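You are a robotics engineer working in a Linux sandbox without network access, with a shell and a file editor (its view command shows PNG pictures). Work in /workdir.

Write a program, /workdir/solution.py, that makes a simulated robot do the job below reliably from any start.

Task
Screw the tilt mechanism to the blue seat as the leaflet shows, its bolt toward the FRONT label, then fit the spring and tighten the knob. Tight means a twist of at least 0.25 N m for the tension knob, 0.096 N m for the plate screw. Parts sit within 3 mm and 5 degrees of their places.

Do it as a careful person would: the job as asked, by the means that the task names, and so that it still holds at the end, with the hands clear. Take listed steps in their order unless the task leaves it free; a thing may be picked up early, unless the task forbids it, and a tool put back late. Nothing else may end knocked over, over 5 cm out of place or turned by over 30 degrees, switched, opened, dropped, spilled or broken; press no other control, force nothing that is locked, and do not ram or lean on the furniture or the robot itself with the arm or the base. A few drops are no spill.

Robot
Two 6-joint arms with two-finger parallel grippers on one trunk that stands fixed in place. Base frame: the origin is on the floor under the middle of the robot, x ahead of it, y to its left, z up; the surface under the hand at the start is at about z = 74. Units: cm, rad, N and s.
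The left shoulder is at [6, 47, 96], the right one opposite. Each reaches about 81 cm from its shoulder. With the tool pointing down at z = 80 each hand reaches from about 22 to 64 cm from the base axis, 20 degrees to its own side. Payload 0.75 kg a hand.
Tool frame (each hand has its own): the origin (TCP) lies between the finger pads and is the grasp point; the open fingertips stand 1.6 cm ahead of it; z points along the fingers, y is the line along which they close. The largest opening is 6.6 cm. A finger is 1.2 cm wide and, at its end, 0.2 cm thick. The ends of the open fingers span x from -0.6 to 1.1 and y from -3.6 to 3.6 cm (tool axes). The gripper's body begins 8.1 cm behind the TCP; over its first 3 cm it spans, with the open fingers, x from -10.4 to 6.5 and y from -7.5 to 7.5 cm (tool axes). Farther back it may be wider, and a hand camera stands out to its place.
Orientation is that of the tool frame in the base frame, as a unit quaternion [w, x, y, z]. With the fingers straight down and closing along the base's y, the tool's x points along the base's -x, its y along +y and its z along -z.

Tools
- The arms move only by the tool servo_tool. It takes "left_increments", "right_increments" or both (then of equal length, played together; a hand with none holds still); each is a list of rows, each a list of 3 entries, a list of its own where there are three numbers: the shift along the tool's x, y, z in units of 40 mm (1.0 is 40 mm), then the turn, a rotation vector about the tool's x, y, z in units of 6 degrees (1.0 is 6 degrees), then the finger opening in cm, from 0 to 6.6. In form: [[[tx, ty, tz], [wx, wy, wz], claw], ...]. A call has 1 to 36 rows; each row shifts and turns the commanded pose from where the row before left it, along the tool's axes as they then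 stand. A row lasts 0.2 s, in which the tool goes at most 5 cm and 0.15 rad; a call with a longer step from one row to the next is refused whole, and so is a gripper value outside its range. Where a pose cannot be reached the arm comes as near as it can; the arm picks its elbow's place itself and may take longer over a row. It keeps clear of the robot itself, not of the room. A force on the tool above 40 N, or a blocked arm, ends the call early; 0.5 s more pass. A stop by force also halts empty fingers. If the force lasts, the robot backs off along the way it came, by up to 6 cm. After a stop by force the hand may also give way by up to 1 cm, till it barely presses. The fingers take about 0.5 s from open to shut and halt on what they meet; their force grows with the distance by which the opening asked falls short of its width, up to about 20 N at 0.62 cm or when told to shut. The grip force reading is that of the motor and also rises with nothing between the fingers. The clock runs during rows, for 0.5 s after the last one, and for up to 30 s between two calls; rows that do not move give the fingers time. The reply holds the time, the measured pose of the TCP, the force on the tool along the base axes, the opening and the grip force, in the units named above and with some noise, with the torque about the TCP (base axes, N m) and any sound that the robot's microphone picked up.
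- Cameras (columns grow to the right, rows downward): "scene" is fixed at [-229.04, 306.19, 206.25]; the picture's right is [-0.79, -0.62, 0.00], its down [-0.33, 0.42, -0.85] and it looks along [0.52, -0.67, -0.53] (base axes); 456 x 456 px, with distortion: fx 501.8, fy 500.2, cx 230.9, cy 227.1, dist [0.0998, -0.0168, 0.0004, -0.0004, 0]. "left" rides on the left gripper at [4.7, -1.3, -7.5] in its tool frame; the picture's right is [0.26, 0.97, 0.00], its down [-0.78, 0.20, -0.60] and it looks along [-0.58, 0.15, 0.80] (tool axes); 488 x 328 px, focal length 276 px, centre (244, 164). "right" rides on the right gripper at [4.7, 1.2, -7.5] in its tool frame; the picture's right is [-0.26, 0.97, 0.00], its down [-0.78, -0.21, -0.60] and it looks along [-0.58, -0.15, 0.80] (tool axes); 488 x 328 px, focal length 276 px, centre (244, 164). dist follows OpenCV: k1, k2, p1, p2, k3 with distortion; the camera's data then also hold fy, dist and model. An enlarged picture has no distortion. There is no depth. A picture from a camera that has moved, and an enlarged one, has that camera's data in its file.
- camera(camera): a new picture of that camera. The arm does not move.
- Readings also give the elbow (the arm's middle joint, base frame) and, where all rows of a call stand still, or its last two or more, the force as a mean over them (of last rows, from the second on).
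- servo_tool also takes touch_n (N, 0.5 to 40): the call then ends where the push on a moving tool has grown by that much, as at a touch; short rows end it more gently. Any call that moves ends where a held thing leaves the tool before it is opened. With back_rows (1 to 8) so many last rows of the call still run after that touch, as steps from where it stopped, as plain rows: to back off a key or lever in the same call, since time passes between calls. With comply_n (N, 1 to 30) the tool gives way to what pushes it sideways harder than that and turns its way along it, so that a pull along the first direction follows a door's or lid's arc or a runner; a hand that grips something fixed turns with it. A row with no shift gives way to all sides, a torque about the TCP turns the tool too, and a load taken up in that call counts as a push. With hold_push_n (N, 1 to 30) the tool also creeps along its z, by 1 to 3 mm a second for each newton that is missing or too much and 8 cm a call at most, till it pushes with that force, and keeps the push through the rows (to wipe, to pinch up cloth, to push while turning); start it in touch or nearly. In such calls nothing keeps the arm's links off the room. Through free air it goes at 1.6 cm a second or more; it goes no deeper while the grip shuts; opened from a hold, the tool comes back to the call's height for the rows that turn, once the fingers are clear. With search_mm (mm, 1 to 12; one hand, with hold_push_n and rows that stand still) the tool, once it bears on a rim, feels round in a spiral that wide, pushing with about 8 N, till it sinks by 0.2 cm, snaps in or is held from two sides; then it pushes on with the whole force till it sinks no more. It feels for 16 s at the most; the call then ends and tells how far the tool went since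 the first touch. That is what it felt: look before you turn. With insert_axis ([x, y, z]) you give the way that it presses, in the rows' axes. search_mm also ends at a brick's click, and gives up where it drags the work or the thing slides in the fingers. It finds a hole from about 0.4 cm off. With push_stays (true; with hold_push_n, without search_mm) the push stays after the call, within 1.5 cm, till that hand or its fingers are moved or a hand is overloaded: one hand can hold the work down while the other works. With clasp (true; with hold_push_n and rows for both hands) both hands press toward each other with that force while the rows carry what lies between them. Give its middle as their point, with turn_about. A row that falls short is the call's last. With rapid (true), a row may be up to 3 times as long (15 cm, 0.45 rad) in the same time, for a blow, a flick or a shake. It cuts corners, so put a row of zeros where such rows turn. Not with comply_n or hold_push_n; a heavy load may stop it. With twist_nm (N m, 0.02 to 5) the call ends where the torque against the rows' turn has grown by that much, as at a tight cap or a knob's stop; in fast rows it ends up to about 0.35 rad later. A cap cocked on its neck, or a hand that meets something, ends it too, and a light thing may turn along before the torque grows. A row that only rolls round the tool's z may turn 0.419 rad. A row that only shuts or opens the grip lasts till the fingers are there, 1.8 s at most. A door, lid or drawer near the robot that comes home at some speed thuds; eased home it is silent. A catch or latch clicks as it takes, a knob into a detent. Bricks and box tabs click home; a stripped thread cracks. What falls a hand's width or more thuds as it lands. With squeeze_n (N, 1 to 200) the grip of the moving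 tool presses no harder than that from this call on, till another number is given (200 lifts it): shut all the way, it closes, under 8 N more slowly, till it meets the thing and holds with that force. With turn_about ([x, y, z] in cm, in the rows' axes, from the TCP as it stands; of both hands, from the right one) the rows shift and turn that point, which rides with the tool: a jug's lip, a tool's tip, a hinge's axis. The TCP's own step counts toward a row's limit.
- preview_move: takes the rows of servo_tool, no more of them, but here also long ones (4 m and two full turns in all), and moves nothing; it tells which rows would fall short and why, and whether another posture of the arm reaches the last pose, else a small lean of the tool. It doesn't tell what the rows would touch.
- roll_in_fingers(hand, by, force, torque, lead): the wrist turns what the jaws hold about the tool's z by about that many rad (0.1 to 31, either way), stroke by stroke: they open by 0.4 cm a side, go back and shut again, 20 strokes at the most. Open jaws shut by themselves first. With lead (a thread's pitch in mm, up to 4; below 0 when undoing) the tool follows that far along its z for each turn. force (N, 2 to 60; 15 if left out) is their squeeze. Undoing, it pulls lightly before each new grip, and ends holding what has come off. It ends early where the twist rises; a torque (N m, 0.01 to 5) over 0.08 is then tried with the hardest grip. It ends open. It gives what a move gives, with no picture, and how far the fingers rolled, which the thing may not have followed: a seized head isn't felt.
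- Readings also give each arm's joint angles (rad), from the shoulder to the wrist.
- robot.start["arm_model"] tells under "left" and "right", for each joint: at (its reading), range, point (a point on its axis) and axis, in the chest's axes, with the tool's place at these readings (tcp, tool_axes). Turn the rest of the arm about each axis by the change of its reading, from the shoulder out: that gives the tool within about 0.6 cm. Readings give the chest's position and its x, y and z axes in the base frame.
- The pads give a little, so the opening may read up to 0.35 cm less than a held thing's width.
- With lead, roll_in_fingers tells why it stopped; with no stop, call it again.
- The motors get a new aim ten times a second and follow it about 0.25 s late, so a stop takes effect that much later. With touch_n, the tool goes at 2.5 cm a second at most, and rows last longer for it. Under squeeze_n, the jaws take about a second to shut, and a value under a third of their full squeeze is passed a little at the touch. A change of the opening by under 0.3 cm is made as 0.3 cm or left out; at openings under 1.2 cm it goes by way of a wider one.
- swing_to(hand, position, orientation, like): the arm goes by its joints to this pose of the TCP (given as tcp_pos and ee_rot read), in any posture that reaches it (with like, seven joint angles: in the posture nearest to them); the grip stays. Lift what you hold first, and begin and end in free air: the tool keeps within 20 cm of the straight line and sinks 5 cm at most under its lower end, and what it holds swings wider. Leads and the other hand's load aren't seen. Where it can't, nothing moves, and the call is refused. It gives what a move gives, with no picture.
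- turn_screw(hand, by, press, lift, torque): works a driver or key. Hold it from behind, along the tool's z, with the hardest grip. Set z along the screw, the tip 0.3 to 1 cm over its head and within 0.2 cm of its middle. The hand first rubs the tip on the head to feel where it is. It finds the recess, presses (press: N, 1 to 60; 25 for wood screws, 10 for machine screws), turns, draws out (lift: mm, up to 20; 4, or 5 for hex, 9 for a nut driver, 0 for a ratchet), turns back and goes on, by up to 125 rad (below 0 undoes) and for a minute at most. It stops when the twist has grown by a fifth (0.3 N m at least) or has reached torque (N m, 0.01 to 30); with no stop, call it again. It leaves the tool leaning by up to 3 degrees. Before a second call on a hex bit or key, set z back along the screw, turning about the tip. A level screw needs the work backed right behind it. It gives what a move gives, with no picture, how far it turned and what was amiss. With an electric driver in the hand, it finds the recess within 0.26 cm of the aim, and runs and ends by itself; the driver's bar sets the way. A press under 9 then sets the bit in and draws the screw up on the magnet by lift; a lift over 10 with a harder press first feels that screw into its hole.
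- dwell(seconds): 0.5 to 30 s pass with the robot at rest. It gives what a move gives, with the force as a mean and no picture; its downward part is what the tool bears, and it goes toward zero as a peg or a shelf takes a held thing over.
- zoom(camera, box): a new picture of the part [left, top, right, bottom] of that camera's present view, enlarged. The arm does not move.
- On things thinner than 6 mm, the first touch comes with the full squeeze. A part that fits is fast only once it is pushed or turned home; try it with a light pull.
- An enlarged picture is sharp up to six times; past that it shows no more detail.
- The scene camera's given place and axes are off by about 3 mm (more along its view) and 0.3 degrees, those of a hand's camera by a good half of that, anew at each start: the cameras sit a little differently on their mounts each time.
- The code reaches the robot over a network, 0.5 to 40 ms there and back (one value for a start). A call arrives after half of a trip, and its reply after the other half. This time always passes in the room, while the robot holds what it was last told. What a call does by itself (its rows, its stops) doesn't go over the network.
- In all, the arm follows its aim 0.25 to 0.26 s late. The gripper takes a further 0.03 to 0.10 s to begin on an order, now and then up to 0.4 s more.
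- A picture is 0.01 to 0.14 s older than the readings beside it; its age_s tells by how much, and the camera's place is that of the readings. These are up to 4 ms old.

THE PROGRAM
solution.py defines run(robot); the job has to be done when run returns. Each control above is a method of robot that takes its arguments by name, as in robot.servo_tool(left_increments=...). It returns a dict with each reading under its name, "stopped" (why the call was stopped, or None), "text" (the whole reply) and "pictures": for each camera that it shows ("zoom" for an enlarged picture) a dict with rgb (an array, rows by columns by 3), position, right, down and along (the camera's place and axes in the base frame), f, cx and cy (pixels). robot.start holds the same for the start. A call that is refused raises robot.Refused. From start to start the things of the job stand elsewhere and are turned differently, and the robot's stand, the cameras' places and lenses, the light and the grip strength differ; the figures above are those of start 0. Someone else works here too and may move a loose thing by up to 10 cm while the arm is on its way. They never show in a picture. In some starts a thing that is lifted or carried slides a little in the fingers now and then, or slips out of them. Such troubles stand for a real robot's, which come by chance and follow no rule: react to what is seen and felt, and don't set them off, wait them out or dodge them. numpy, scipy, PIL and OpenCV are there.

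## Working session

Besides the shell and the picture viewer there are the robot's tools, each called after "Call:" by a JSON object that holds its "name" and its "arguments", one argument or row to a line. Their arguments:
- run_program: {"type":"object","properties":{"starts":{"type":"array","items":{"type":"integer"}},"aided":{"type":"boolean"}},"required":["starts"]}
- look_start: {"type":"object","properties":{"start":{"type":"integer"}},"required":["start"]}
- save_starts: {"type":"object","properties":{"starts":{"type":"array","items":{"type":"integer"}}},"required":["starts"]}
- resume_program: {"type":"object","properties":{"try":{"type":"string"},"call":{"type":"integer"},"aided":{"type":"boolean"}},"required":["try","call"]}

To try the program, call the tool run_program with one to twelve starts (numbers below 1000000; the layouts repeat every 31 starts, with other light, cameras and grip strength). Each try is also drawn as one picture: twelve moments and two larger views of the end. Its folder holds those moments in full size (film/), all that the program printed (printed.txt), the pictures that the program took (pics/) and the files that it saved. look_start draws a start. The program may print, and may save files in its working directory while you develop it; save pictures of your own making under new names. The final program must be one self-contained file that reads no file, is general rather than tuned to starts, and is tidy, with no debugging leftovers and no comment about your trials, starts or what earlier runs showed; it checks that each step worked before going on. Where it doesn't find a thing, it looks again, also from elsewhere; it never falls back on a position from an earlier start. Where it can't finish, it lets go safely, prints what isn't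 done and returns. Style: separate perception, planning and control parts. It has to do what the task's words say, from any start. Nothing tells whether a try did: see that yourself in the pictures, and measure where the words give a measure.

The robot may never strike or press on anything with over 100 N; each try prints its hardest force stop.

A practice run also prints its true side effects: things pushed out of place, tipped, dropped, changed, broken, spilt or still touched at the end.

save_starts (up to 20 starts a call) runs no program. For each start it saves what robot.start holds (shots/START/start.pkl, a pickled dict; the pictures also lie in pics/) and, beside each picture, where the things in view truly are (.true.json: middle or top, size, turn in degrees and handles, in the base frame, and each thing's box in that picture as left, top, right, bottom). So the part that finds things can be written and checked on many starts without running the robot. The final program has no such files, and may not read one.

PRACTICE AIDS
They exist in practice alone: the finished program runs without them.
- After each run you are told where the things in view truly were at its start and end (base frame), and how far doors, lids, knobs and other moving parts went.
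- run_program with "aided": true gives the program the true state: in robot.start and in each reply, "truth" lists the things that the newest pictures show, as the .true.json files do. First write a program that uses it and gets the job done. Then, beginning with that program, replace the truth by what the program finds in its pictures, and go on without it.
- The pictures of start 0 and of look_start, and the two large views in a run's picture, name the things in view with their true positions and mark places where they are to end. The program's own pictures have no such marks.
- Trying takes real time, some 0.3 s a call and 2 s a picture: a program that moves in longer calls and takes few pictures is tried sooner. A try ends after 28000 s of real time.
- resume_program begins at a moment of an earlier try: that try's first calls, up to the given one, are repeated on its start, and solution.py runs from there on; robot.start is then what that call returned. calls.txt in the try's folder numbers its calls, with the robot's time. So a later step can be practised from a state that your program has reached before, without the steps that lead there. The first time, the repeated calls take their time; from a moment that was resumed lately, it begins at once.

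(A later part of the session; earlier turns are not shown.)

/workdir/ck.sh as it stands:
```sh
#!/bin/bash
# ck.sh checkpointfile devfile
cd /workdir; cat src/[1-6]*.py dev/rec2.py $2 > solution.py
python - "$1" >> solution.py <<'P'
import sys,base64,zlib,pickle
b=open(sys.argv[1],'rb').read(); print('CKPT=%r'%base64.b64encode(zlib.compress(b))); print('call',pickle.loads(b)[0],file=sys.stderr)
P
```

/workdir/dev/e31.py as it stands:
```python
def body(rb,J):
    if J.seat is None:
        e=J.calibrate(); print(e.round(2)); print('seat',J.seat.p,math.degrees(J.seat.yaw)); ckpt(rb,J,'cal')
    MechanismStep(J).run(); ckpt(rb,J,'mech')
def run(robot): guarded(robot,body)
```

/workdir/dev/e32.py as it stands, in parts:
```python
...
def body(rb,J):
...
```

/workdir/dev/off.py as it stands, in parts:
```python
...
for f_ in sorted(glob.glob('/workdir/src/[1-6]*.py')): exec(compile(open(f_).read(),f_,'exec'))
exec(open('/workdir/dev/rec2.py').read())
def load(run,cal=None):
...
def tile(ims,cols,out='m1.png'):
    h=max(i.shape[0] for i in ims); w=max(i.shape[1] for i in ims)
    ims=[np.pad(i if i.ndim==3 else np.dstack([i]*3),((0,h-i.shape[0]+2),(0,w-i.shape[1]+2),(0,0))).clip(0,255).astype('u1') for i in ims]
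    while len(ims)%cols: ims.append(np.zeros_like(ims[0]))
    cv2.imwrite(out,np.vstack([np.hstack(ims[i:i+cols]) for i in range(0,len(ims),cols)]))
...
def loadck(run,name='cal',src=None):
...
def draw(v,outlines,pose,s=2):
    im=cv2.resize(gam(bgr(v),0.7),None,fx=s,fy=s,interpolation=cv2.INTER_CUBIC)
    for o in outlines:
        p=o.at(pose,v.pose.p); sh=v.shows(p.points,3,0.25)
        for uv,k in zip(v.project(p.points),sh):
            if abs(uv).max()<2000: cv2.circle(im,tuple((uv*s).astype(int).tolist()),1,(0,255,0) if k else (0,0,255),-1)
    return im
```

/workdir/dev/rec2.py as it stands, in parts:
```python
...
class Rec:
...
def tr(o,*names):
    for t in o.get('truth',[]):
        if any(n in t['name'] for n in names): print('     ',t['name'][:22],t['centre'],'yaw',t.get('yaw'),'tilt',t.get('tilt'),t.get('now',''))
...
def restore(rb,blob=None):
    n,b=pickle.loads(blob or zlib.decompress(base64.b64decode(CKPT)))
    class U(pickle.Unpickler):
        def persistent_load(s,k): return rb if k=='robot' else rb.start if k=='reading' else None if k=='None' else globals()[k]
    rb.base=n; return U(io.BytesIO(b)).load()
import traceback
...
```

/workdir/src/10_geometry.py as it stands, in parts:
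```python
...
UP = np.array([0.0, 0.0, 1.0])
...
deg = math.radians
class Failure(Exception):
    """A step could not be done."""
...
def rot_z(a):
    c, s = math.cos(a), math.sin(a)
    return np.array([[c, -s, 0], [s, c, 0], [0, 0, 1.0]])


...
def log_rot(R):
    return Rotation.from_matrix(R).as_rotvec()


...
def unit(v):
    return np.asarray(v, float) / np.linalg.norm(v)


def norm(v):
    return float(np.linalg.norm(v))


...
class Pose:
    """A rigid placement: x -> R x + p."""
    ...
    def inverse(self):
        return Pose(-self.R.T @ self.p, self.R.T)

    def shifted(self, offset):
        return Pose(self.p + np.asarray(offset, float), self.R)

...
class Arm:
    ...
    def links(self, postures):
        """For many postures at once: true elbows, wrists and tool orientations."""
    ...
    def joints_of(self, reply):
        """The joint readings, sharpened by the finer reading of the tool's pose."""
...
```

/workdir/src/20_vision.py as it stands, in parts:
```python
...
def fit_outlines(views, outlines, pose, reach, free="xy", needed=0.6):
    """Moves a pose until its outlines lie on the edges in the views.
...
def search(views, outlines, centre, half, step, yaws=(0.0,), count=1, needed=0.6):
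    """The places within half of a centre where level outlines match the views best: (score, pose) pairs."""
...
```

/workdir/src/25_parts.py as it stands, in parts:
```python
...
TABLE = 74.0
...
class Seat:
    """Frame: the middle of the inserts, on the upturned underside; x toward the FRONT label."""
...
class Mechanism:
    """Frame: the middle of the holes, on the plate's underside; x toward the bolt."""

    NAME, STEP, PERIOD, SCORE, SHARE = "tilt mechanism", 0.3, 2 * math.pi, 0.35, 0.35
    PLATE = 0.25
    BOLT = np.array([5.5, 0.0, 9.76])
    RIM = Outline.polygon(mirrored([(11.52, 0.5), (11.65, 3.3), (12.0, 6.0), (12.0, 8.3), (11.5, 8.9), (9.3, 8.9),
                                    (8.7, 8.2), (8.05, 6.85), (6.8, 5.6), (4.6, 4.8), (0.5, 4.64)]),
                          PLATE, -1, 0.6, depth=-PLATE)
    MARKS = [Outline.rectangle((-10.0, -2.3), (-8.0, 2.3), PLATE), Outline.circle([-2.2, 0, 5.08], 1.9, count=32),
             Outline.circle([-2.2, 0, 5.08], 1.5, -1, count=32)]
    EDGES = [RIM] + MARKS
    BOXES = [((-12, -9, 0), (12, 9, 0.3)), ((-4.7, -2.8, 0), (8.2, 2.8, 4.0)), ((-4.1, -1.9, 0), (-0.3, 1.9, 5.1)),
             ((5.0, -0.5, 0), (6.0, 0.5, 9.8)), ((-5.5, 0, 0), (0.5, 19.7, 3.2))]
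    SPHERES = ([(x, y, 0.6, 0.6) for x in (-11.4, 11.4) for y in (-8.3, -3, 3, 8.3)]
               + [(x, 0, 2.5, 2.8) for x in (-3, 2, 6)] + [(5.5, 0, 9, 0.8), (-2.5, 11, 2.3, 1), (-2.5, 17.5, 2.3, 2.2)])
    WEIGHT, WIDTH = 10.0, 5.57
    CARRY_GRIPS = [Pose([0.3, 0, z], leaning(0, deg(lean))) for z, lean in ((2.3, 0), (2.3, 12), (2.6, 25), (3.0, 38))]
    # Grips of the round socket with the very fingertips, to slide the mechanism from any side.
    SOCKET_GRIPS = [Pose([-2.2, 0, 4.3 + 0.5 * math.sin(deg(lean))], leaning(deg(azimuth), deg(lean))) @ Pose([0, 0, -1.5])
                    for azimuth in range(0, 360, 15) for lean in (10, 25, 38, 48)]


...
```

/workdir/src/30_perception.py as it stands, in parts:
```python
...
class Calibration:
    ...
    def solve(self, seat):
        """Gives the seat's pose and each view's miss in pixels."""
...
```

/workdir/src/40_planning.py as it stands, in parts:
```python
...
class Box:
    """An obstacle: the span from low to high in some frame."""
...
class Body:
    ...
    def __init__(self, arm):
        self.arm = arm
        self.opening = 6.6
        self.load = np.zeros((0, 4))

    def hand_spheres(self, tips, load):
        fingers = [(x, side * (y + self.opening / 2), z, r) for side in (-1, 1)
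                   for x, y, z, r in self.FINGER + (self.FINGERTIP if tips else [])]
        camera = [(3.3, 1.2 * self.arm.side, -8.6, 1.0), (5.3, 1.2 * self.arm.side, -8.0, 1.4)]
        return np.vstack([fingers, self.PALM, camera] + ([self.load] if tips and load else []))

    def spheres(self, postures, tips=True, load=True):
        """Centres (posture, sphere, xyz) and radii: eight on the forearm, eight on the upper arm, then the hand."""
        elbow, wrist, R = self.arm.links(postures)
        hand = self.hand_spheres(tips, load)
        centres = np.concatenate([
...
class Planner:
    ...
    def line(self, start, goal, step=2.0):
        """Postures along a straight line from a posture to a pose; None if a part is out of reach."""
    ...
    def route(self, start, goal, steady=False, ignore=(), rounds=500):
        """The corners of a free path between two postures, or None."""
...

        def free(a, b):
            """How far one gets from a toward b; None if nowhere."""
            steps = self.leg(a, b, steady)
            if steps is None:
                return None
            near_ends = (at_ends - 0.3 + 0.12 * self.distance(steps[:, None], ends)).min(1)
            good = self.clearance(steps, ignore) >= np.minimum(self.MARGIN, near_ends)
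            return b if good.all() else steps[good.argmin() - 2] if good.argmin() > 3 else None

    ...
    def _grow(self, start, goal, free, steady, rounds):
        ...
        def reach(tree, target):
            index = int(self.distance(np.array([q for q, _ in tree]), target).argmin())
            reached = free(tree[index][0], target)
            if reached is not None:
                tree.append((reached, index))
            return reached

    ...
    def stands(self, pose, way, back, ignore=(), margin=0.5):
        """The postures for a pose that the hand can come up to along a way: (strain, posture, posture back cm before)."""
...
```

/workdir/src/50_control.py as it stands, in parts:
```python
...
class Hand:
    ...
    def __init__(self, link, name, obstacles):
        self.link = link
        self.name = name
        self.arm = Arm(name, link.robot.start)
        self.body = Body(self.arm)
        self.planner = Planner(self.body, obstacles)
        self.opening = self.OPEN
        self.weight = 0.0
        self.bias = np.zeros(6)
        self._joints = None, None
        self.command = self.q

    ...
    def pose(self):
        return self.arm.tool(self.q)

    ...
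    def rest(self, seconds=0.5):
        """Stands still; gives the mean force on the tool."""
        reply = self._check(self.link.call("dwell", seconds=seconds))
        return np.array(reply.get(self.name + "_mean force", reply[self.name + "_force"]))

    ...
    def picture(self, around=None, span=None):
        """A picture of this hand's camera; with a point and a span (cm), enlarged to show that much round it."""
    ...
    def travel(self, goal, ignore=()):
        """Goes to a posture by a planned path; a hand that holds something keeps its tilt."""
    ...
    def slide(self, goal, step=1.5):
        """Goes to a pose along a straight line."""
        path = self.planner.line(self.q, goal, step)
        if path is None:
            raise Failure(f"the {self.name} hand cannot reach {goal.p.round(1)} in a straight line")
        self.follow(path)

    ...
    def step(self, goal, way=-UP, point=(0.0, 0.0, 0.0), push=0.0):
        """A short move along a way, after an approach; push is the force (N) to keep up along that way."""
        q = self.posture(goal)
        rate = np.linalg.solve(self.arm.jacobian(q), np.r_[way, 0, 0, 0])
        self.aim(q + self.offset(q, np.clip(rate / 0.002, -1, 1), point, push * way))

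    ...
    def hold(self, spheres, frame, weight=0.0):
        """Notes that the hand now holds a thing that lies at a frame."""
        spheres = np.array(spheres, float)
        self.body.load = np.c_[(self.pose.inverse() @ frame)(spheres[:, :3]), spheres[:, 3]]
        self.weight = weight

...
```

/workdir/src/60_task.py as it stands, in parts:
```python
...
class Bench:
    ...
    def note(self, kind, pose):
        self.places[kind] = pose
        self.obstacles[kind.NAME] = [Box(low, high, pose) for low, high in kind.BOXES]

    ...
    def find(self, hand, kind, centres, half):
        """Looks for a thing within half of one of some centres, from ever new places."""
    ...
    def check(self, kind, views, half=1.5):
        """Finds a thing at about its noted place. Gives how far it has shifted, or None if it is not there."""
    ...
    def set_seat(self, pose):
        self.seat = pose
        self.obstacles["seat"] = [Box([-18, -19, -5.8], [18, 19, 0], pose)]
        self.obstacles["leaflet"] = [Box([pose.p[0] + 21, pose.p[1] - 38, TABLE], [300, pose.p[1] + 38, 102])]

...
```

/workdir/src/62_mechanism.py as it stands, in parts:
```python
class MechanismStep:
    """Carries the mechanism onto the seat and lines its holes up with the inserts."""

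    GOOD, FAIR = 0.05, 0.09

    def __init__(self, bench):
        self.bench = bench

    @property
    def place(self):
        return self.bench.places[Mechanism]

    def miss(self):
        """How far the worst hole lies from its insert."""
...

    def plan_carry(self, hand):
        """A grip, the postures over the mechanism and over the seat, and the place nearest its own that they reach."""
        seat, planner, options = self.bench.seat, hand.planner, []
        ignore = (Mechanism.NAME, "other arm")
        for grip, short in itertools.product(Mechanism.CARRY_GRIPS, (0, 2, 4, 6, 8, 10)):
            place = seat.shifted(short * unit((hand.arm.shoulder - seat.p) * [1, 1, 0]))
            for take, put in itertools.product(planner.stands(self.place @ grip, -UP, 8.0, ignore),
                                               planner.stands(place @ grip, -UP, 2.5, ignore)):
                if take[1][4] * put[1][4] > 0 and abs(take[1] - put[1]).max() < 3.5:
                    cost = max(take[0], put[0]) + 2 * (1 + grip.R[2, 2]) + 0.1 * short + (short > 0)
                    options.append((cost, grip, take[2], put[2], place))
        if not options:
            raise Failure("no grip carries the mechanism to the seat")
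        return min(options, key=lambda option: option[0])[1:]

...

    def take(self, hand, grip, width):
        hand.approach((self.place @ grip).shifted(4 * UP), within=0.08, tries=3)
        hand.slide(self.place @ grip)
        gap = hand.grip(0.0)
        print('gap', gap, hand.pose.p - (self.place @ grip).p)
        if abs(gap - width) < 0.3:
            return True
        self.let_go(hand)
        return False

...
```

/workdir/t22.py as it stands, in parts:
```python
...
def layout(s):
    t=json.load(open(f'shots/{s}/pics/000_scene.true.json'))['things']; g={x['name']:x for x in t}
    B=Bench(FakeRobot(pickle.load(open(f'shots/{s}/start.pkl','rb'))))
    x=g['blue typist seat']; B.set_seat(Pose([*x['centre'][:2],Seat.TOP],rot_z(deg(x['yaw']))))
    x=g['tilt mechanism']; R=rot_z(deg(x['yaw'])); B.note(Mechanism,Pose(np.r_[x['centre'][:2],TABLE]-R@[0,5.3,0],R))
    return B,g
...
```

```bash
cd /workdir; python - <<'E'
s=open('src/40_planning.py').read()
s=s.replace('''        self.load = np.zeros((0, 4))

''','''        self.load = np.zeros((0, 4))
        self.weight = 0.0

    def burden(self, postures):
        """For each posture, how hard it is for the shoulder to rise; beyond 1 it can only hold or sink."""
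        elbow, wrist, R = self.arm.links(postures)
        out = np.linalg.norm((wrist - self.arm.shoulder)[:, :2], axis=1, keepdims=True)
        out = (wrist - self.arm.shoulder) * [1, 1, 0] / out
        elbow, wrist, tool = ((v * out).sum(1) for v in (elbow - self.arm.shoulder, wrist - self.arm.shoulder, R[:, :, 2]))
        return (8.2 * elbow + 10.1 * wrist + 66 * tool + 1.12 * self.weight * (wrist + self.arm.hand * tool)) / 1050

''',1)
s=s.replace('''        def free(a, b):
            """How far one gets from a toward b; None if nowhere."""''','''        def free(a, b, sense=1):
            """How far one gets from a toward b (with sense -1: in coming from there); None if nowhere."""''')
s=s.replace('''            return b if good.all()''','''            good[1:] &= (sense * np.diff(steps[:, 1]) > -0.004) | (self.body.burden(steps[1:]) < 1)
            return b if good.all()''')
s=s.replace("reached = free(tree[index][0], target)","reached = free(tree[index][0], target, 1 if tree is trees[0] else -1)")
open('src/40_planning.py','w').write(s)
s=open('src/50_control.py').read()
s=s.replace("        self.weight = 0.0\n        self.bias","        self.bias").replace("self.weight","self.body.weight")
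open('src/50_control.py','w').write(s)
s=open('src/62_mechanism.py').read()
a=s.index("    def plan_carry"); b=s.index("    def take(self")
s=s[:a]+'''    def lifting_place(self, hand):
        """Where the mechanism is near enough to the shoulder to be lifted."""
        out = (self.place.p - hand.arm.shoulder) * [1, 1, 0]
        return self.place.shifted(-unit(out) * max(0.0, norm(out) - self.LIFTING_REACH))

    def plan_carry(self, hand):
        """A grip, the postures over the mechanism and over the seat, and the place nearest its own that they reach."""
        seat, planner, options = self.bench.seat, hand.planner, []
        ignore = (Mechanism.NAME, "other arm")
        for grip, short in itertools.product(Mechanism.CARRY_GRIPS, (0, 2, 4, 6, 8, 10)):
            place = seat.shifted(short * unit((hand.arm.shoulder - seat.p) * [1, 1, 0]))
            for take, lift, put in itertools.product(*(planner.stands(pose @ grip, -UP, back, ignore) for pose, back in (
                    (self.place, 8.0), (self.lifting_place(hand), 9.0), (place, 2.5)))):
                if min(take[1][4] * lift[1][4], lift[2][4] * put[1][4]) > 0 and abs(take[1] - put[1]).max() < 3.5:
                    cost = max(take[0], lift[0], put[0]) + 2 * (1 + grip.R[2, 2]) + 0.1 * short + (short > 0)
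                    options.append((cost, grip, take[2], put[2], place))
        if not options:
            raise Failure("no grip carries the mechanism to the seat")
        return min(options, key=lambda option: option[0])[1:]

    def carry(self, hand):
        """Sets the mechanism down on the seat, and keeps hold of it. Tells if that is at its own place."""
        bench = self.bench
        for _ in range(5):
            grip, over, target, place = self.plan_carry(hand)
            hand.travel(over)
            shift = bench.check(Mechanism, [hand.picture()])
            print('shift', shift)
            if shift is None:
                bench.find(hand, Mechanism, [self.place.p], 14)
            elif shift < 1.0 and self.take(hand, grip, Mechanism.WIDTH):
                break
        else:
            raise Failure("the mechanism could not be gripped")
        del bench.obstacles[Mechanism.NAME]
        hand.hold(Mechanism.SPHERES, self.place, Mechanism.WEIGHT / 3)
        hand.slide(self.lifting_place(hand) @ grip)
        hand.body.weight = Mechanism.WEIGHT
        hand.slide((self.lifting_place(hand) @ grip).shifted(9 * UP))
        print('lifted', hand.pose.p, hand.body.burden(hand.q))
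        hand.travel(target)
        print('over', hand.pose.p - hand.arm.tool(target).p)
        hand.slide((place @ grip).shifted(0.2 * UP), 0.5)
        hand.body.weight = 0.0
        hand.step(place @ grip)
        print('down', hand.pose.p - (place @ grip).p, hand.rest())
        bench.note(Mechanism, hand.pose @ grip.inverse())
        bench.note(Mechanism, Pose(self.place.p * [1, 1, 0] + Seat.TOP * UP, rot_z(self.place.yaw)))
        return norm(place.p - bench.seat.p) < 0.1

'''+s[b:]
s=s.replace("    GOOD, FAIR = 0.05, 0.09\n","    GOOD, FAIR = 0.05, 0.09\n    LIFTING_REACH = 35.0\n")
open('src/62_mechanism.py','w').write(s)
s=open('src/25_parts.py').read()
s=s.replace("WEIGHT, WIDTH = 10.0","WEIGHT, WIDTH = 11.0")
open('src/25_parts.py','w').write(s)
s=open('dev/rec2.py').read()
s=s.replace("rb.base=n; return U(io.BytesIO(b)).load()","""rb.base=n; J=U(io.BytesIO(b)).load()
    for h in (J.left,J.right): h.body.__dict__.setdefault('weight',0.0)
    return J""")
open('dev/rec2.py','w').write(s)
E
cat > t23.py <<'E'
exec(open('t22.py').read().split("if __name__")[0])
for s in range(31):
    B,g=layout(s); del B.obstacles['unseen on the left']; M=MechanismStep(B); h=B.left
    grip,over,put,place=M.plan_carry(h); lean=math.degrees(math.acos(-grip.R[2,2]))
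    h.body.load=np.c_[grip.inverse()(np.array(Mechanism.SPHERES)[:,:3]),np.array(Mechanism.SPHERES)[:,3]]; h.body.opening=5.6; h.body.weight=11
    del B.obstacles[Mechanism.NAME]; t0=time.time()
    p=h.planner.line(h.arm.solve(M.place@grip,over),M.lifting_place(h)@grip); p2=h.planner.line(p[-1],(M.lifting_place(h)@grip).shifted(9*UP)); a=p2[-1]
    r=h.planner.route(a,put,True,('other arm',))
    print(s,'lean %.0f'%lean,'short %.0f'%norm(place.p-B.seat.p),a.round(2),put.round(2),h.body.burden(np.array([p2[0],a,put])).round(2),r and [h.arm.tool(q).p.round().tolist() for q in r[1:-1]],'%.1fs'%(time.time()-t0))
E
python t23.py
```

```text
0 lean 25 short 0 [-0.13  0.28  1.99  0.47  1.08 -2.2 ] [ 0.71  0.8   1.09  0.39  0.99 -1.03] [0.9  0.86 1.44] [[49.0, 27.0, 89.0], [47.0, 8.0, 91.0]] 0.2s
1 lean 25 short 8 [-0.12  0.19  2.14  0.59  0.86 -1.88] [ 0.52  0.89  0.93  0.42  1.15 -1.23] [0.86 0.81 1.47] [] 0.0s
2 lean 0 short 6 [ 0.17  0.21  2.05  0.    0.89 -0.18] [ 0.73  0.88  0.9  -0.    1.37  2.36] [0.89 0.85 1.41] [] 0.0s
3 lean 38 short 0 [ 0.3   0.    2.51 -1.52  0.27  1.87] [ 0.54  1.1   0.58  0.62  1.16 -1.2 ] [0.8  0.72 1.59] [[56.0, 4.0, 88.0]] 0.3s
4 lean 25 short 0 [ 0.08  0.14  2.21  0.62  0.79 -1.81] [ 0.77  0.82  1.06  0.37  0.98 -0.95] [0.83 0.77 1.46] [[41.0, 0.0, 92.0]] 0.3s
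5 lean 12 short 0 [ 0.11  0.2   2.07  0.27  0.89 -1.74] [ 0.76  0.85  0.96  0.17  1.19 -0.88] [0.88 0.84 1.44] [[44.0, 9.0, 92.0]] 0.2s
6 lean 25 short 0 [-0.12  0.26  2.02  0.5   1.03 -2.13] [ 0.65  0.89  0.93  0.39  1.08 -1.04] [0.89 0.85 1.49] [[47.0, 8.0, 93.0]] 0.2s
7 lean 25 short 0 [-0.15  0.29  1.98  0.46  1.09 -2.21] [ 0.64  0.91  0.89  0.4   1.13 -1.13] [0.9  0.86 1.49] [[46.0, 4.0, 93.0]] 0.2s
8 lean 25 short 0 [ 0.08  0.13  2.22  0.64  0.71 -1.65] [ 0.85  0.79  1.11  0.37  0.95 -0.95] [0.85 0.79 1.44] [[45.0, 20.0, 90.0], [41.0, 1.0, 91.0]] 0.2s
9 lean 25 short 0 [-0.04  0.15  2.2   0.56  0.92 -2.03] [ 0.67  0.87  0.96  0.41  1.09 -1.14] [0.8  0.75 1.47] [[34.0, 24.0, 95.0]] 0.1s
10 lean 38 short 0 [-0.15  0.27  2.11  0.79  1.04 -2.22] [ 0.64  1.04  0.7   0.6   1.05 -1.14] [0.87 0.82 1.58] [[51.0, 1.0, 90.0]] 0.2s
11 lean 12 short 0 [ 0.21  0.11  2.2   0.28  0.77 -1.38] [ 0.86  0.86  0.95  0.14  1.18 -0.74] [0.82 0.77 1.45] [[35.0, -1.0, 96.0]] 0.1s
12 lean 25 short 0 [ 0.06  0.18  2.15  0.6   0.84 -1.85] [ 0.73  0.82  1.05  0.39  1.01 -1.04] [0.86 0.81 1.45] [[41.0, 1.0, 93.0]] 0.2s
13 lean 38 short 0 [-0.16  0.33  2.    0.68  1.17 -2.31] [ 0.64  0.97  0.83  0.6   0.96 -1.12] [0.9  0.85 1.56] [[45.0, 13.0, 88.0]] 0.2s
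14 lean 38 short 0 [-0.18  0.3   2.05  0.73  1.11 -2.26] [ 0.62  0.96  0.86  0.63  0.99 -1.2 ] [0.88 0.84 1.55] [[45.0, 13.0, 89.0]] 0.2s
15 lean 25 short 0 [-0.04  0.12  2.25  0.62  0.81 -1.86] [ 0.69  0.87  0.96  0.4   1.08 -1.1 ] [0.8  0.74 1.47] [[47.0, 7.0, 91.0]] 0.1s
16 lean 0 short 0 [ 0.23  0.11  2.18 -0.    0.85 -1.41] [ 0.87  0.88  0.88  0.    1.37 -0.79] [0.81 0.75 1.41] [[40.0, 26.0, 93.0], [39.0, 6.0, 93.0]] 0.3s
17 lean 25 short 0 [-0.11  0.23  2.08  0.52  0.99 -2.09] [ 0.67  0.85  0.99  0.37  1.02 -0.97] [0.86 0.82 1.48] [[48.0, 12.0, 92.0]] 0.1s
18 lean 25 short 0 [-0.15  0.25  2.04  0.51  1.01 -2.1 ] [ 0.64  0.82  1.06  0.41  1.04 -1.14] [0.89 0.84 1.44] [[45.0, 6.0, 93.0]] 0.1s
19 lean 25 short 6 [-0.09  0.2   2.12  0.58  0.88 -1.91] [ 0.58  0.86  0.98  0.39  1.05 -1.05] [0.87 0.82 1.47] [] 0.0s
20 lean 25 short 0 [ 0.06  0.14  2.22  0.63  0.73 -1.68] [ 0.77  0.9   0.91  0.37  1.06 -0.97] [0.85 0.79 1.5 ] [[38.0, -2.0, 96.0]] 0.2s
21 lean 25 short 0 [-0.04  0.2   2.13  0.58  0.88 -1.91] [ 0.69  0.84  1.03  0.41  1.05 -1.11] [0.87 0.82 1.45] [[45.0, 9.0, 92.0]] 0.1s
22 lean 25 short 0 [ 0.    0.29  1.99  0.46  1.08 -2.2 ] [ 0.82  0.85  1.01  0.38  1.02 -1.01] [0.9  0.86 1.47] [[35.0, 30.0, 93.0], [41.0, 0.0, 92.0]] 0.3s
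23 lean 25 short 0 [-0.1   0.24  2.06  0.52  0.99 -2.06] [ 0.7   0.86  0.97  0.38  1.05 -1.03] [0.88 0.84 1.48] [[46.0, 8.0, 93.0]] 0.1s
24 lean 12 short 0 [ 0.02  0.2   2.07  0.27  0.89 -1.76] [ 0.74  0.89  0.9   0.15  1.21 -0.81] [0.88 0.84 1.46] [[45.0, 10.0, 92.0]] 0.1s
25 lean 25 short 8 [ 0.01  0.19  2.14  0.59  0.86 -1.88] [ 0.63  0.89  0.93  0.39  1.09 -1.08] [0.86 0.81 1.48] [] 0.0s
26 lean 25 short 0 [-0.06  0.12  2.25  0.63  0.79 -1.82] [ 0.7   0.83  1.05  0.39  1.01 -1.03] [0.81 0.75 1.45] [[45.0, 8.0, 92.0]] 0.1s
27 lean 38 short 0 [-0.18  0.34  1.99  0.68  1.17 -2.31] [ 0.59  0.89  0.99  0.67  0.96 -1.28] [0.9  0.85 1.5 ] [[52.0, 4.0, 90.0]] 0.2s
28 lean 0 short 0 [ 0.28  0.04  2.28 -0.    0.82 -1.35] [ 0.86  0.8   1.03  0.    1.3  -0.68] [0.74 0.68 1.37] [[33.0, 21.0, 94.0]] 0.1s
29 lean 38 short 0 [-0.25  0.33  2.01  0.69  1.15 -2.3 ] [ 0.51  1.09  0.61  0.62  1.15 -1.22] [0.89 0.85 1.58] [[56.0, 6.0, 88.0]] 0.2s
30 lean 25 short 0 [-0.12  0.25  2.05  0.51  1.01 -2.1 ] [ 0.67  0.84  1.01  0.42  1.08 -1.17] [0.88 0.84 1.45] [[46.0, 10.0, 92.0]] 0.1s
```

```bash
cd /workdir; python - <<'E'
import json,glob
for s in (8,11,28):
    t=json.load(open(f'shots/{s}/pics/000_scene.true.json'))['things']; g={x['name']:x for x in t}
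    print(g['leaflet'],g['blue typist seat']['centre'])
import pickle
seen={}
for f in sorted(glob.glob('runs/04[79]*/log.pkl')):
    L=pickle.load(open(f,'rb'))
    for n,kw,o in L:
        for t in o.get('truth',[]):
            if t['name']=='leaflet': seen[f[9:16]]=(t['centre'],t['size'],t['yaw'])
print(seen)
E
```

```text
{'name': 'leaflet', 'centre': [77.0, 3.8, 87.3], 'size': [42.0, 19.3, 26.5], 'yaw': -94.0, 'tilt': 0, 'foot_top_z': [74.0, 100.5], 'box': [218, 123, 296, 188]} [41.3, -1.5, 76.9]
{'name': 'leaflet', 'centre': [74.9, -12.3, 87.3], 'size': [42.0, 19.3, 26.5], 'yaw': -92.0, 'tilt': 0, 'foot_top_z': [74.0, 100.5], 'box': [33, 113, 78, 154]} [42.5, 0.9, 76.9]
{'name': 'leaflet', 'centre': [75.6, 12.6, 87.3], 'size': [42.0, 19.3, 26.5], 'yaw': -91.0, 'tilt': 0, 'foot_top_z': [74.0, 100.5], 'box': [29, 72, 83, 125]} [41.7, 5.9, 76.9]
{'start1/': ([92.7, 3.5, 87.3], [42.0, 19.3, 26.5], -89.0), 'start2/': ([86.0, -5.8, 87.3], [42.0, 19.3, 26.5], -92.0), 'start3/': ([90.2, 8.2, 87.3], [42.0, 19.3, 26.5], -84.0), 'start8/': ([77.0, 3.8, 87.3], [42.0, 19.3, 26.5], -94.0), 'start4/': ([76.6, 5.3, 87.3], [42.0, 19.3, 26.5], -92.0)}
```

```bash
cd /workdir; python - <<'E'
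s=open('src/60_task.py').read()
s=s.replace('''[Box([pose.p[0] + 21, pose.p[1] - 38, TABLE], [300, pose.p[1] + 38, 102])]''','''[Box([pose.p[0] + behind, pose.p[1] - 38, TABLE], [300, pose.p[1] + 38, top])
                                     for behind, top in ((20, 79), (23, 86), (26, 102))]''')
open('src/60_task.py','w').write(s)
s=open('dev/rec2.py').read()
s=s.replace("    return J\n","    J.set_seat(J.seat)\n    return J\n")
open('dev/rec2.py','w').write(s)
E
python t23.py | awk '{print $1,$3,$5,$(NF-3),$(NF-2),$(NF-1)}' | tr '\n' ';'; ./ck.sh runs/049_start8/cal.ck dev/e31.py
```

```text
0 25 0 [[46.0, 24.0, 90.0]];1 25 8 0.81 1.47] [];2 0 6 0.85 1.41] [];3 38 0 0.72 1.59] [];4 25 0 [[47.0, 11.0, 89.0]];5 12 0 [[47.0, 14.0, 89.0]];6 25 0 [[52.0, 16.0, 88.0]];7 25 0 [[52.0, 16.0, 89.0]];8 25 0 [[42.0, 14.0, 91.0]];9 25 0 [[50.0, 10.0, 87.0]];10 38 0 [[53.0, 15.0, 87.0]];11 12 0 [[43.0, 15.0, 89.0]];12 25 0 [[48.0, 12.0, 89.0]];13 38 0 [[54.0, 12.0, 88.0]];14 38 0 [[54.0, 14.0, 88.0]];15 25 0 [[50.0, 13.0, 88.0]];16 0 0 [[41.0, 21.0, 90.0]];17 25 0 [[50.0, 5.0, 88.0]];18 25 0 [[50.0, 17.0, 89.0]];19 25 6 0.82 1.47] [];20 25 0 [[46.0, 18.0, 90.0]];21 25 0 [[47.0, 22.0, 89.0]];22 25 0 [[37.0, 26.0, 93.0]];23 25 0 [[49.0, 19.0, 89.0]];24 12 0 [[48.0, 25.0, 88.0]];25 25 8 0.81 1.48] [];26 25 0 [[49.0, 15.0, 89.0]];27 38 0 [[53.0, 21.0, 87.0]];28 0 0 [[43.0, 18.0, 88.0]];29 38 0 [[58.0, 22.0, 86.0]];30 25 0 [[48.0, 20.0, 89.0]];call 104
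```

Call:
{"name": "resume_program", "arguments": {
  "try": "runs/049_start8",
  "call": 104,
  "aided": true
}}

```text
start 8: the program ran to its end; ended at 248 s after 123 calls; force stops 0; side effects: ty plate is still touched; picture: runs/051_start8/film.png
truly, at the start (base frame, cm): blue typist seat middle [41.3, -1.5, 76.9], turned -93.0 degrees; tilt mechanism middle [46.1, 38.0, 78.9], turned -72.0 degrees; tension spring middle [37.7, -23.9, 76.0], turned -92.0 degrees; tension knob middle [37.1, -34.1, 76.4], turned 41.0 degrees; electric cross screwdriver middle [46.6, -41.3, 89.9], turned -93.0 degrees; way bar (green end pushed in: it drives in; red: o middle [46.1, -41.2, 84.8], slid to 0.5 (shut -0.5, open 0.5); cross screwdriver middle [47.0, -32.9, 84.1], turned -93.0 degrees; tool block middle [46.9, -37.0, 77.5], turned -93.0 degrees; screw block middle [26.6, -33.6, 75.0], turned -78.0 degrees; leaflet middle [77.0, 3.8, 87.3], turned -94.0 degrees
truly, at the end (base frame, cm): blue typist seat middle [41.3, -1.6, 76.9], turned -93.0 degrees; tilt mechanism middle [46.0, -2.2, 84.7], turned -95.0 degrees; tension spring middle [37.7, -23.9, 76.0], turned -92.0 degrees; tension knob middle [37.1, -34.1, 76.4], turned 41.0 degrees; screw block middle [26.6, -33.6, 75.0], turned -78.0 degrees; cross screwdriver middle [47.0, -32.9, 84.1], turned -93.0 degrees; electric cross screwdriver middle [46.6, -41.3, 89.9], turned -93.0 degrees; tool block middle [46.9, -37.0, 77.5], turned -93.0 degrees; leaflet middle [77.0, 3.8, 87.3], turned -94.0 degrees; way bar (green end pushed in: it drives in; red: o middle [46.1, -41.2, 84.8], slid to 0.5 (shut -0.5, open 0.5)
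truly, parts that move: way bar (green end pushed in: it drives in; red: o slides from -5 (shut) to 5 (open) mm: 5 at the start, 5 to 5 on the way, 5 at the end
Failure('the mechanism is not seen on the seat')
```

```bash
cd /workdir; cut -c1-190 runs/051*/o.txt | head -90
```

```text
#131 shift 0.04307167818591757
#137 gap 5.59 [ 0.111 -0.063 -0.015]
#139 lifted [39.801 36.744 85.577] [0.793]
#141 over [ 0.169 -0.114  0.121]
#144 down [-0.001 -0.111  0.014] [-0.02  0.19  7.08]
#148 miss 0.447 [-0.007  0.266  0.   ] 0.015623444575769817
#148    drag [ 0.266 -0.007  0.   ] [-0.     0.    -0.016] [3.0, -3.5, 5.7]
#149    drag [ 0.275 -0.013 -0.004] [ 0.002  0.001 -0.016] [4.3, -2.3, 8.1]
#150    drag [ 0.263 -0.011 -0.006] [ 0.009  0.001 -0.015] [7.2, -7.4, 5.5]
#151    drag [ 0.174  0.106 -0.028] [ 0.003  0.    -0.006] [2.9, -3.8, 1.8]
#152    drag [ 0.103  0.25  -0.029] [-0.006  0.001  0.004] [2.2, 0.4, 5.3]
#153    drag [ 0.064  0.312 -0.024] [-0.009  0.001  0.008] [2.1, 0.8, 2.0]
#154    drag [ 0.059  0.3   -0.024] [-0.009 -0.     0.007] [1.4, 2.5, 4.3]
#155    drag [ 0.069  0.212 -0.027] [-0.005  0.001  0.005] [0.4, 5.4, 5.7]
#156    drag [ 0.069  0.108 -0.013] [-0.    -0.     0.002] [-0.4, 6.3, 4.8]
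#157    drag [ 0.07   0.001 -0.022] [ 0.004  0.    -0.001] [0.5, 4.3, 4.7]
#158    drag [ 0.08  -0.008 -0.026] [ 0.004  0.001 -0.001] [-0.3, 6.5, 5.8]
#159    drag [ 0.079 -0.014 -0.025] [ 0.004  0.001 -0.001] [0.9, 5.3, 6.5]
#160    drag [ 0.075  0.006 -0.018] [ 0.     0.003 -0.003] [-0.8, 5.9, 3.8]
#161    drag [ 0.069  0.012 -0.024] [-0.002  0.003 -0.003] [0.7, 4.0, -0.4]
#162    drag [ 0.066  0.01  -0.023] [-0.002  0.002 -0.004] [0.6, 3.3, -0.2]
#163    drag [ 0.069  0.012 -0.024] [-0.002  0.003 -0.003] [4.0, 1.6, -0.2]
#164    drag [ 0.065  0.007 -0.025] [-0.     0.002 -0.003] [4.9, 0.8, 2.3]
#165    drag [-0.059 -0.04  -0.024] [ 0.002 -0.003  0.003] [2.9, 1.8, 0.2]
#166    drag [-0.049 -0.038 -0.024] [ 0.002 -0.002  0.003] [1.4, 2.9, 1.2]
#167    drag [-0.083 -0.019 -0.013] [-0.    -0.003  0.004] [0.1, 3.6, -0.9]
#168    drag [-0.084 -0.026 -0.013] [-0.    -0.003  0.004] [4.0, 0.0, 2.7]
#169    drag [-0.085 -0.025 -0.021] [-0.    -0.003  0.004] [4.3, 0.6, 3.0]
#170    drag [-0.085 -0.025 -0.021] [-0.    -0.003  0.004] [1.9, 2.6, 3.0]
#171    drag [-0.073 -0.037 -0.044] [-0.002  0.002  0.001] [3.1, 1.6, 7.3]
#172    drag [-0.073 -0.037 -0.044] [-0.002  0.002  0.001] [3.7, 0.3, 5.2]
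#176 miss 0.099 [-0.076  0.001  0.   ] 0.002593883146287242
#176    drag [0.005 0.076 0.   ] [-0.     0.    -0.003] [0.6, 0.5, -1.9]
#177    drag [0.006 0.075 0.009] [ 0.     0.    -0.003] [-0.8, -0.4, -1.3]
#178    drag [-0.004  0.072  0.006] [-0.001  0.001 -0.003] [0.1, 0.9, -2.3]
#179    drag [-0.016  0.132  0.034] [-0.004  0.    -0.001] [-2.6, 3.5, -4.7]
#180    drag [0.009 0.127 0.04 ] [-0.005 -0.002  0.001] [-5.7, 7.4, -2.7]
#181    drag [0.063 0.037 0.024] [-0.001 -0.001 -0.001] [-1.2, 3.7, -0.8]
#182    drag [0.077 0.019 0.027] [ 0.    -0.001 -0.001] [-0.5, 2.7, -0.4]
#183    drag [0.076 0.012 0.027] [ 0.001 -0.    -0.001] [-0.8, 2.3, 1.8]
#184    drag [ 0.086 -0.033  0.023] [ 0.002  0.001 -0.002] [1.2, 1.7, 2.4]
#185    drag [ 0.102 -0.05   0.022] [ 0.004  0.001 -0.002] [1.6, 2.5, 3.7]
#186    drag [ 0.095 -0.047  0.017] [ 0.005  0.001 -0.003] [2.3, 1.4, 6.3]
#187    drag [ 0.092 -0.042  0.017] [ 0.005  0.001 -0.003] [3.4, -0.5, 3.6]
#188    drag [ 0.078 -0.047  0.017] [ 0.004  0.002 -0.002] [2.6, -0.4, 2.6]
#189    drag [ 0.087 -0.035  0.025] [ 0.003  0.003 -0.002] [3.5, -2.4, 0.2]
#190    drag [ 0.076 -0.031  0.036] [ 0.003  0.003 -0.002] [3.6, -4.2, -2.3]
#191    drag [0.016 0.054 0.047] [-0.002  0.002  0.003] [2.5, -0.7, -0.5]
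#192    drag [0.01  0.068 0.048] [-0.003  0.002  0.004] [3.2, -2.0, -1.4]
#193    drag [-0.002  0.079  0.043] [-0.004  0.002  0.004] [-0.8, 2.0, -1.7]
#194    drag [-0.014  0.07   0.048] [-0.003 -0.     0.004] [1.3, 0.6, -0.3]
#195    drag [-0.012  0.058  0.037] [-0.003 -0.     0.004] [0.9, 1.9, 1.6]
#196    drag [ 0.017 -0.02   0.003] [ 0.005 -0.002  0.001] [1.1, 1.9, 3.7]
#199 miss 0.172 [ 0.083 -0.085  0.   ] -0.004115296966381806
#199    drag [-0.089 -0.079  0.   ] [-0.     0.     0.004] [-0.3, -1.1, -1.4]
#200    drag [-0.089 -0.077  0.   ] [-0.001  0.001  0.005] [1.5, -0.7, -1.1]
#201    drag [-0.095 -0.073  0.013] [-0.001  0.001  0.004] [2.8, -2.7, -1.0]
#202    drag [-0.095 -0.073  0.013] [-0.001  0.001  0.004] [0.6, -0.4, -3.5]
#203    drag [-0.092 -0.078  0.002] [-0.001  0.     0.004] [-0.6, -2.2, -3.5]
#204    drag [-0.092 -0.078  0.002] [-0.001  0.     0.004] [-1.9, 0.2, -2.8]
#205    drag [-0.083 -0.083  0.   ] [ 0.004 -0.001  0.004] [1.2, -2.6, 3.3]
#206    drag [-0.085 -0.08  -0.006] [0.005 0.    0.004] [1.1, -4.1, 2.5]
#207    drag [-0.099 -0.065 -0.001] [0.001 0.002 0.002] [0.1, -2.7, 2.0]
#208    drag [-0.101 -0.064 -0.009] [-0.001  0.003  0.   ] [-0.8, -2.0, -2.0]
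#209    drag [-0.09   0.046 -0.01 ] [-0.007  0.002 -0.001] [-3.1, 1.1, -3.7]
#210    drag [0.307 0.334 0.018] [-0.005 -0.001 -0.007] [-1.3, 0.4, -5.7]
#211    drag [0.363 0.359 0.012] [-0.004 -0.    -0.007] [-1.5, 1.2, -2.5]
#212    drag [0.367 0.312 0.041] [ 0.002 -0.005 -0.008] [-2.3, 2.6, -3.6]
#213    drag [0.387 0.273 0.038] [ 0.002 -0.002 -0.011] [0.2, 2.2, 0.2]
#214    drag [0.403 0.211 0.042] [ 0.003 -0.    -0.013] [2.1, 2.9, 2.7]
#215    drag [0.39  0.229 0.052] [ 0.001  0.    -0.013] [-1.7, 5.7, -3.4]
#216    drag [0.388 0.223 0.05 ] [ 0.001 -0.001 -0.013] [1.5, 4.3, -2.8]
#217    drag [0.172 0.075 0.027] [-0.001  0.001 -0.006] [1.5, 5.6, 0.6]
#218    drag [-0.157 -0.213  0.054] [0.003 0.003 0.011] [2.5, 2.0, -1.2]
#219    drag [-0.178 -0.246  0.059] [0.004 0.004 0.013] [4.2, 0.4, 2.5]
#220    drag [-0.188 -0.253  0.05 ] [0.003 0.004 0.012] [0.8, 2.9, -0.2]
#221    drag [-0.188 -0.253  0.05 ] [0.003 0.004 0.012] [3.6, -0.3, 1.0]
#222    drag [-0.206 -0.228  0.041] [0.001 0.005 0.008] [3.4, -2.6, 4.2]
#223    drag [-0.208 -0.216  0.047] [-0.001  0.006  0.008] [2.4, -1.5, -0.3]
#227 Traceback (most recent call last):
  File "solution.py", line 1470, in guarded
    try: body(rb,restore(rb) if 'CKPT' in globals() else Bench(rb))
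         ~~~~^^^^^^^^^^^^^^^^^^^^^^^^^^^^^^^^^^^^^^^^^^^^^^^^^^^^^^
  File "solution.py", line 1477, in body
    MechanismStep(J).run(); ckpt(rb,J,'mech')
    ~~~~~~~~~~~~~~~~~~~~^^
  File "solution.py", line 1412, in run
    self.line_up(hand)
    ~~~~~~~~~~~~^^^^^^
  File "solution.py", line 1398, in line_up
```

```bash
cd /workdir; cat > t24.py <<'E'
exec(open('dev/off.py').read())
J,V,L=loadck('runs/051_start8','cal','runs/049_start8')
ims=[]
for i,v in V.items():
    if i<130: continue
    P0=J.seat if i>140 else Pose([41.26,36.56,74],rot_z(deg(-72)))
    sc=search([v],Mechanism.EDGES,P0.p,1.5,0.3,P0.yaw+np.arange(-3,4)*0.03,1,0.25)[0]
    P,sh=fit_outlines([v],Mechanism.EDGES,sc[1],0.6,'xyt',0.25); P6,sh6=fit_outlines([v],Mechanism.EDGES,P,0.6,'xyzabt',0.25)
    T=J.left.arm.tool(J.left.arm.joints_of(v.last))
    print(i,round(sc[0],2),round(sh,2),P.p,math.degrees(P.yaw),'6dof',round(sh6,2),P6.p,log_rot(P6.R@P.R.T),'inhand',(P.inverse()@T).p,(P.inverse()@T).R[:,1]); tr(v.reply,'mechanism','typist')
    if i>140: ims.append(draw(v,Mechanism.EDGES,P,1.5))
tile(ims,2)
E
python t24.py
```

```text
131 0.81 0.51 [41.266 36.564 74.   ] -71.6325654600542 6dof 0.69 [41.162 36.685 74.263] [0.01  0.004 0.001] inhand [ 0.403 -0.081 10.645] [ 0.001  1.    -0.   ]
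      blue typist seat [41.3, -1.5, 76.9] yaw -93.0 tilt 0 
      tilt mechanism [46.1, 38.0, 78.9] yaw -72.0 tilt 0 
148 0.64 0.41 [41.832 -1.403 79.8  ] -92.17201521851523 6dof 0.58 [41.362 -1.619 80.208] [-0.023 -0.003 -0.028] inhand [ 0.397 -0.273  2.618] [ 0.014  1.    -0.002]
      blue typist seat [41.3, -1.5, 76.9] yaw -93.0 tilt 0 
      tilt mechanism [46.6, -1.9, 84.7] yaw -93.0 tilt 0 
176 0.65 0.39 [41.436 -1.395 79.8  ] -93.70142580499223 6dof 0.57 [41.027 -1.581 80.223] [-0.022 -0.002 -0.02 ] inhand [ 0.434 -0.216  2.564] [0.003 1.    0.   ]
      blue typist seat [41.3, -1.6, 76.9] yaw -93.0 tilt 0 
      tilt mechanism [46.2, -2.0, 84.7] yaw -94.0 tilt 0 
199 0.67 0.4 [41.469 -1.483 79.8  ] -93.384137729791 6dof 0.58 [41.019 -1.687 80.193] [-0.023 -0.002 -0.027] inhand [ 0.425 -0.243  2.569] [ 0.012  1.    -0.002]
      blue typist seat [41.3, -1.6, 76.9] yaw -93.0 tilt 0 
      tilt mechanism [46.2, -2.1, 84.7] yaw -94.0 tilt 0 
227 0.63 0.34 [41.482 -1.465 79.8  ] -93.07684287098054 6dof 0.58 [40.874 -1.772 80.235] [-0.022 -0.002 -0.04 ] inhand [ 0.534 -0.441  2.585] [ 0.02  1.   -0.  ]
      blue typist seat [41.3, -1.6, 76.9] yaw -93.0 tilt 0 
      tilt mechanism [46.0, -2.2, 84.7] yaw -95.0 tilt 0 
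```

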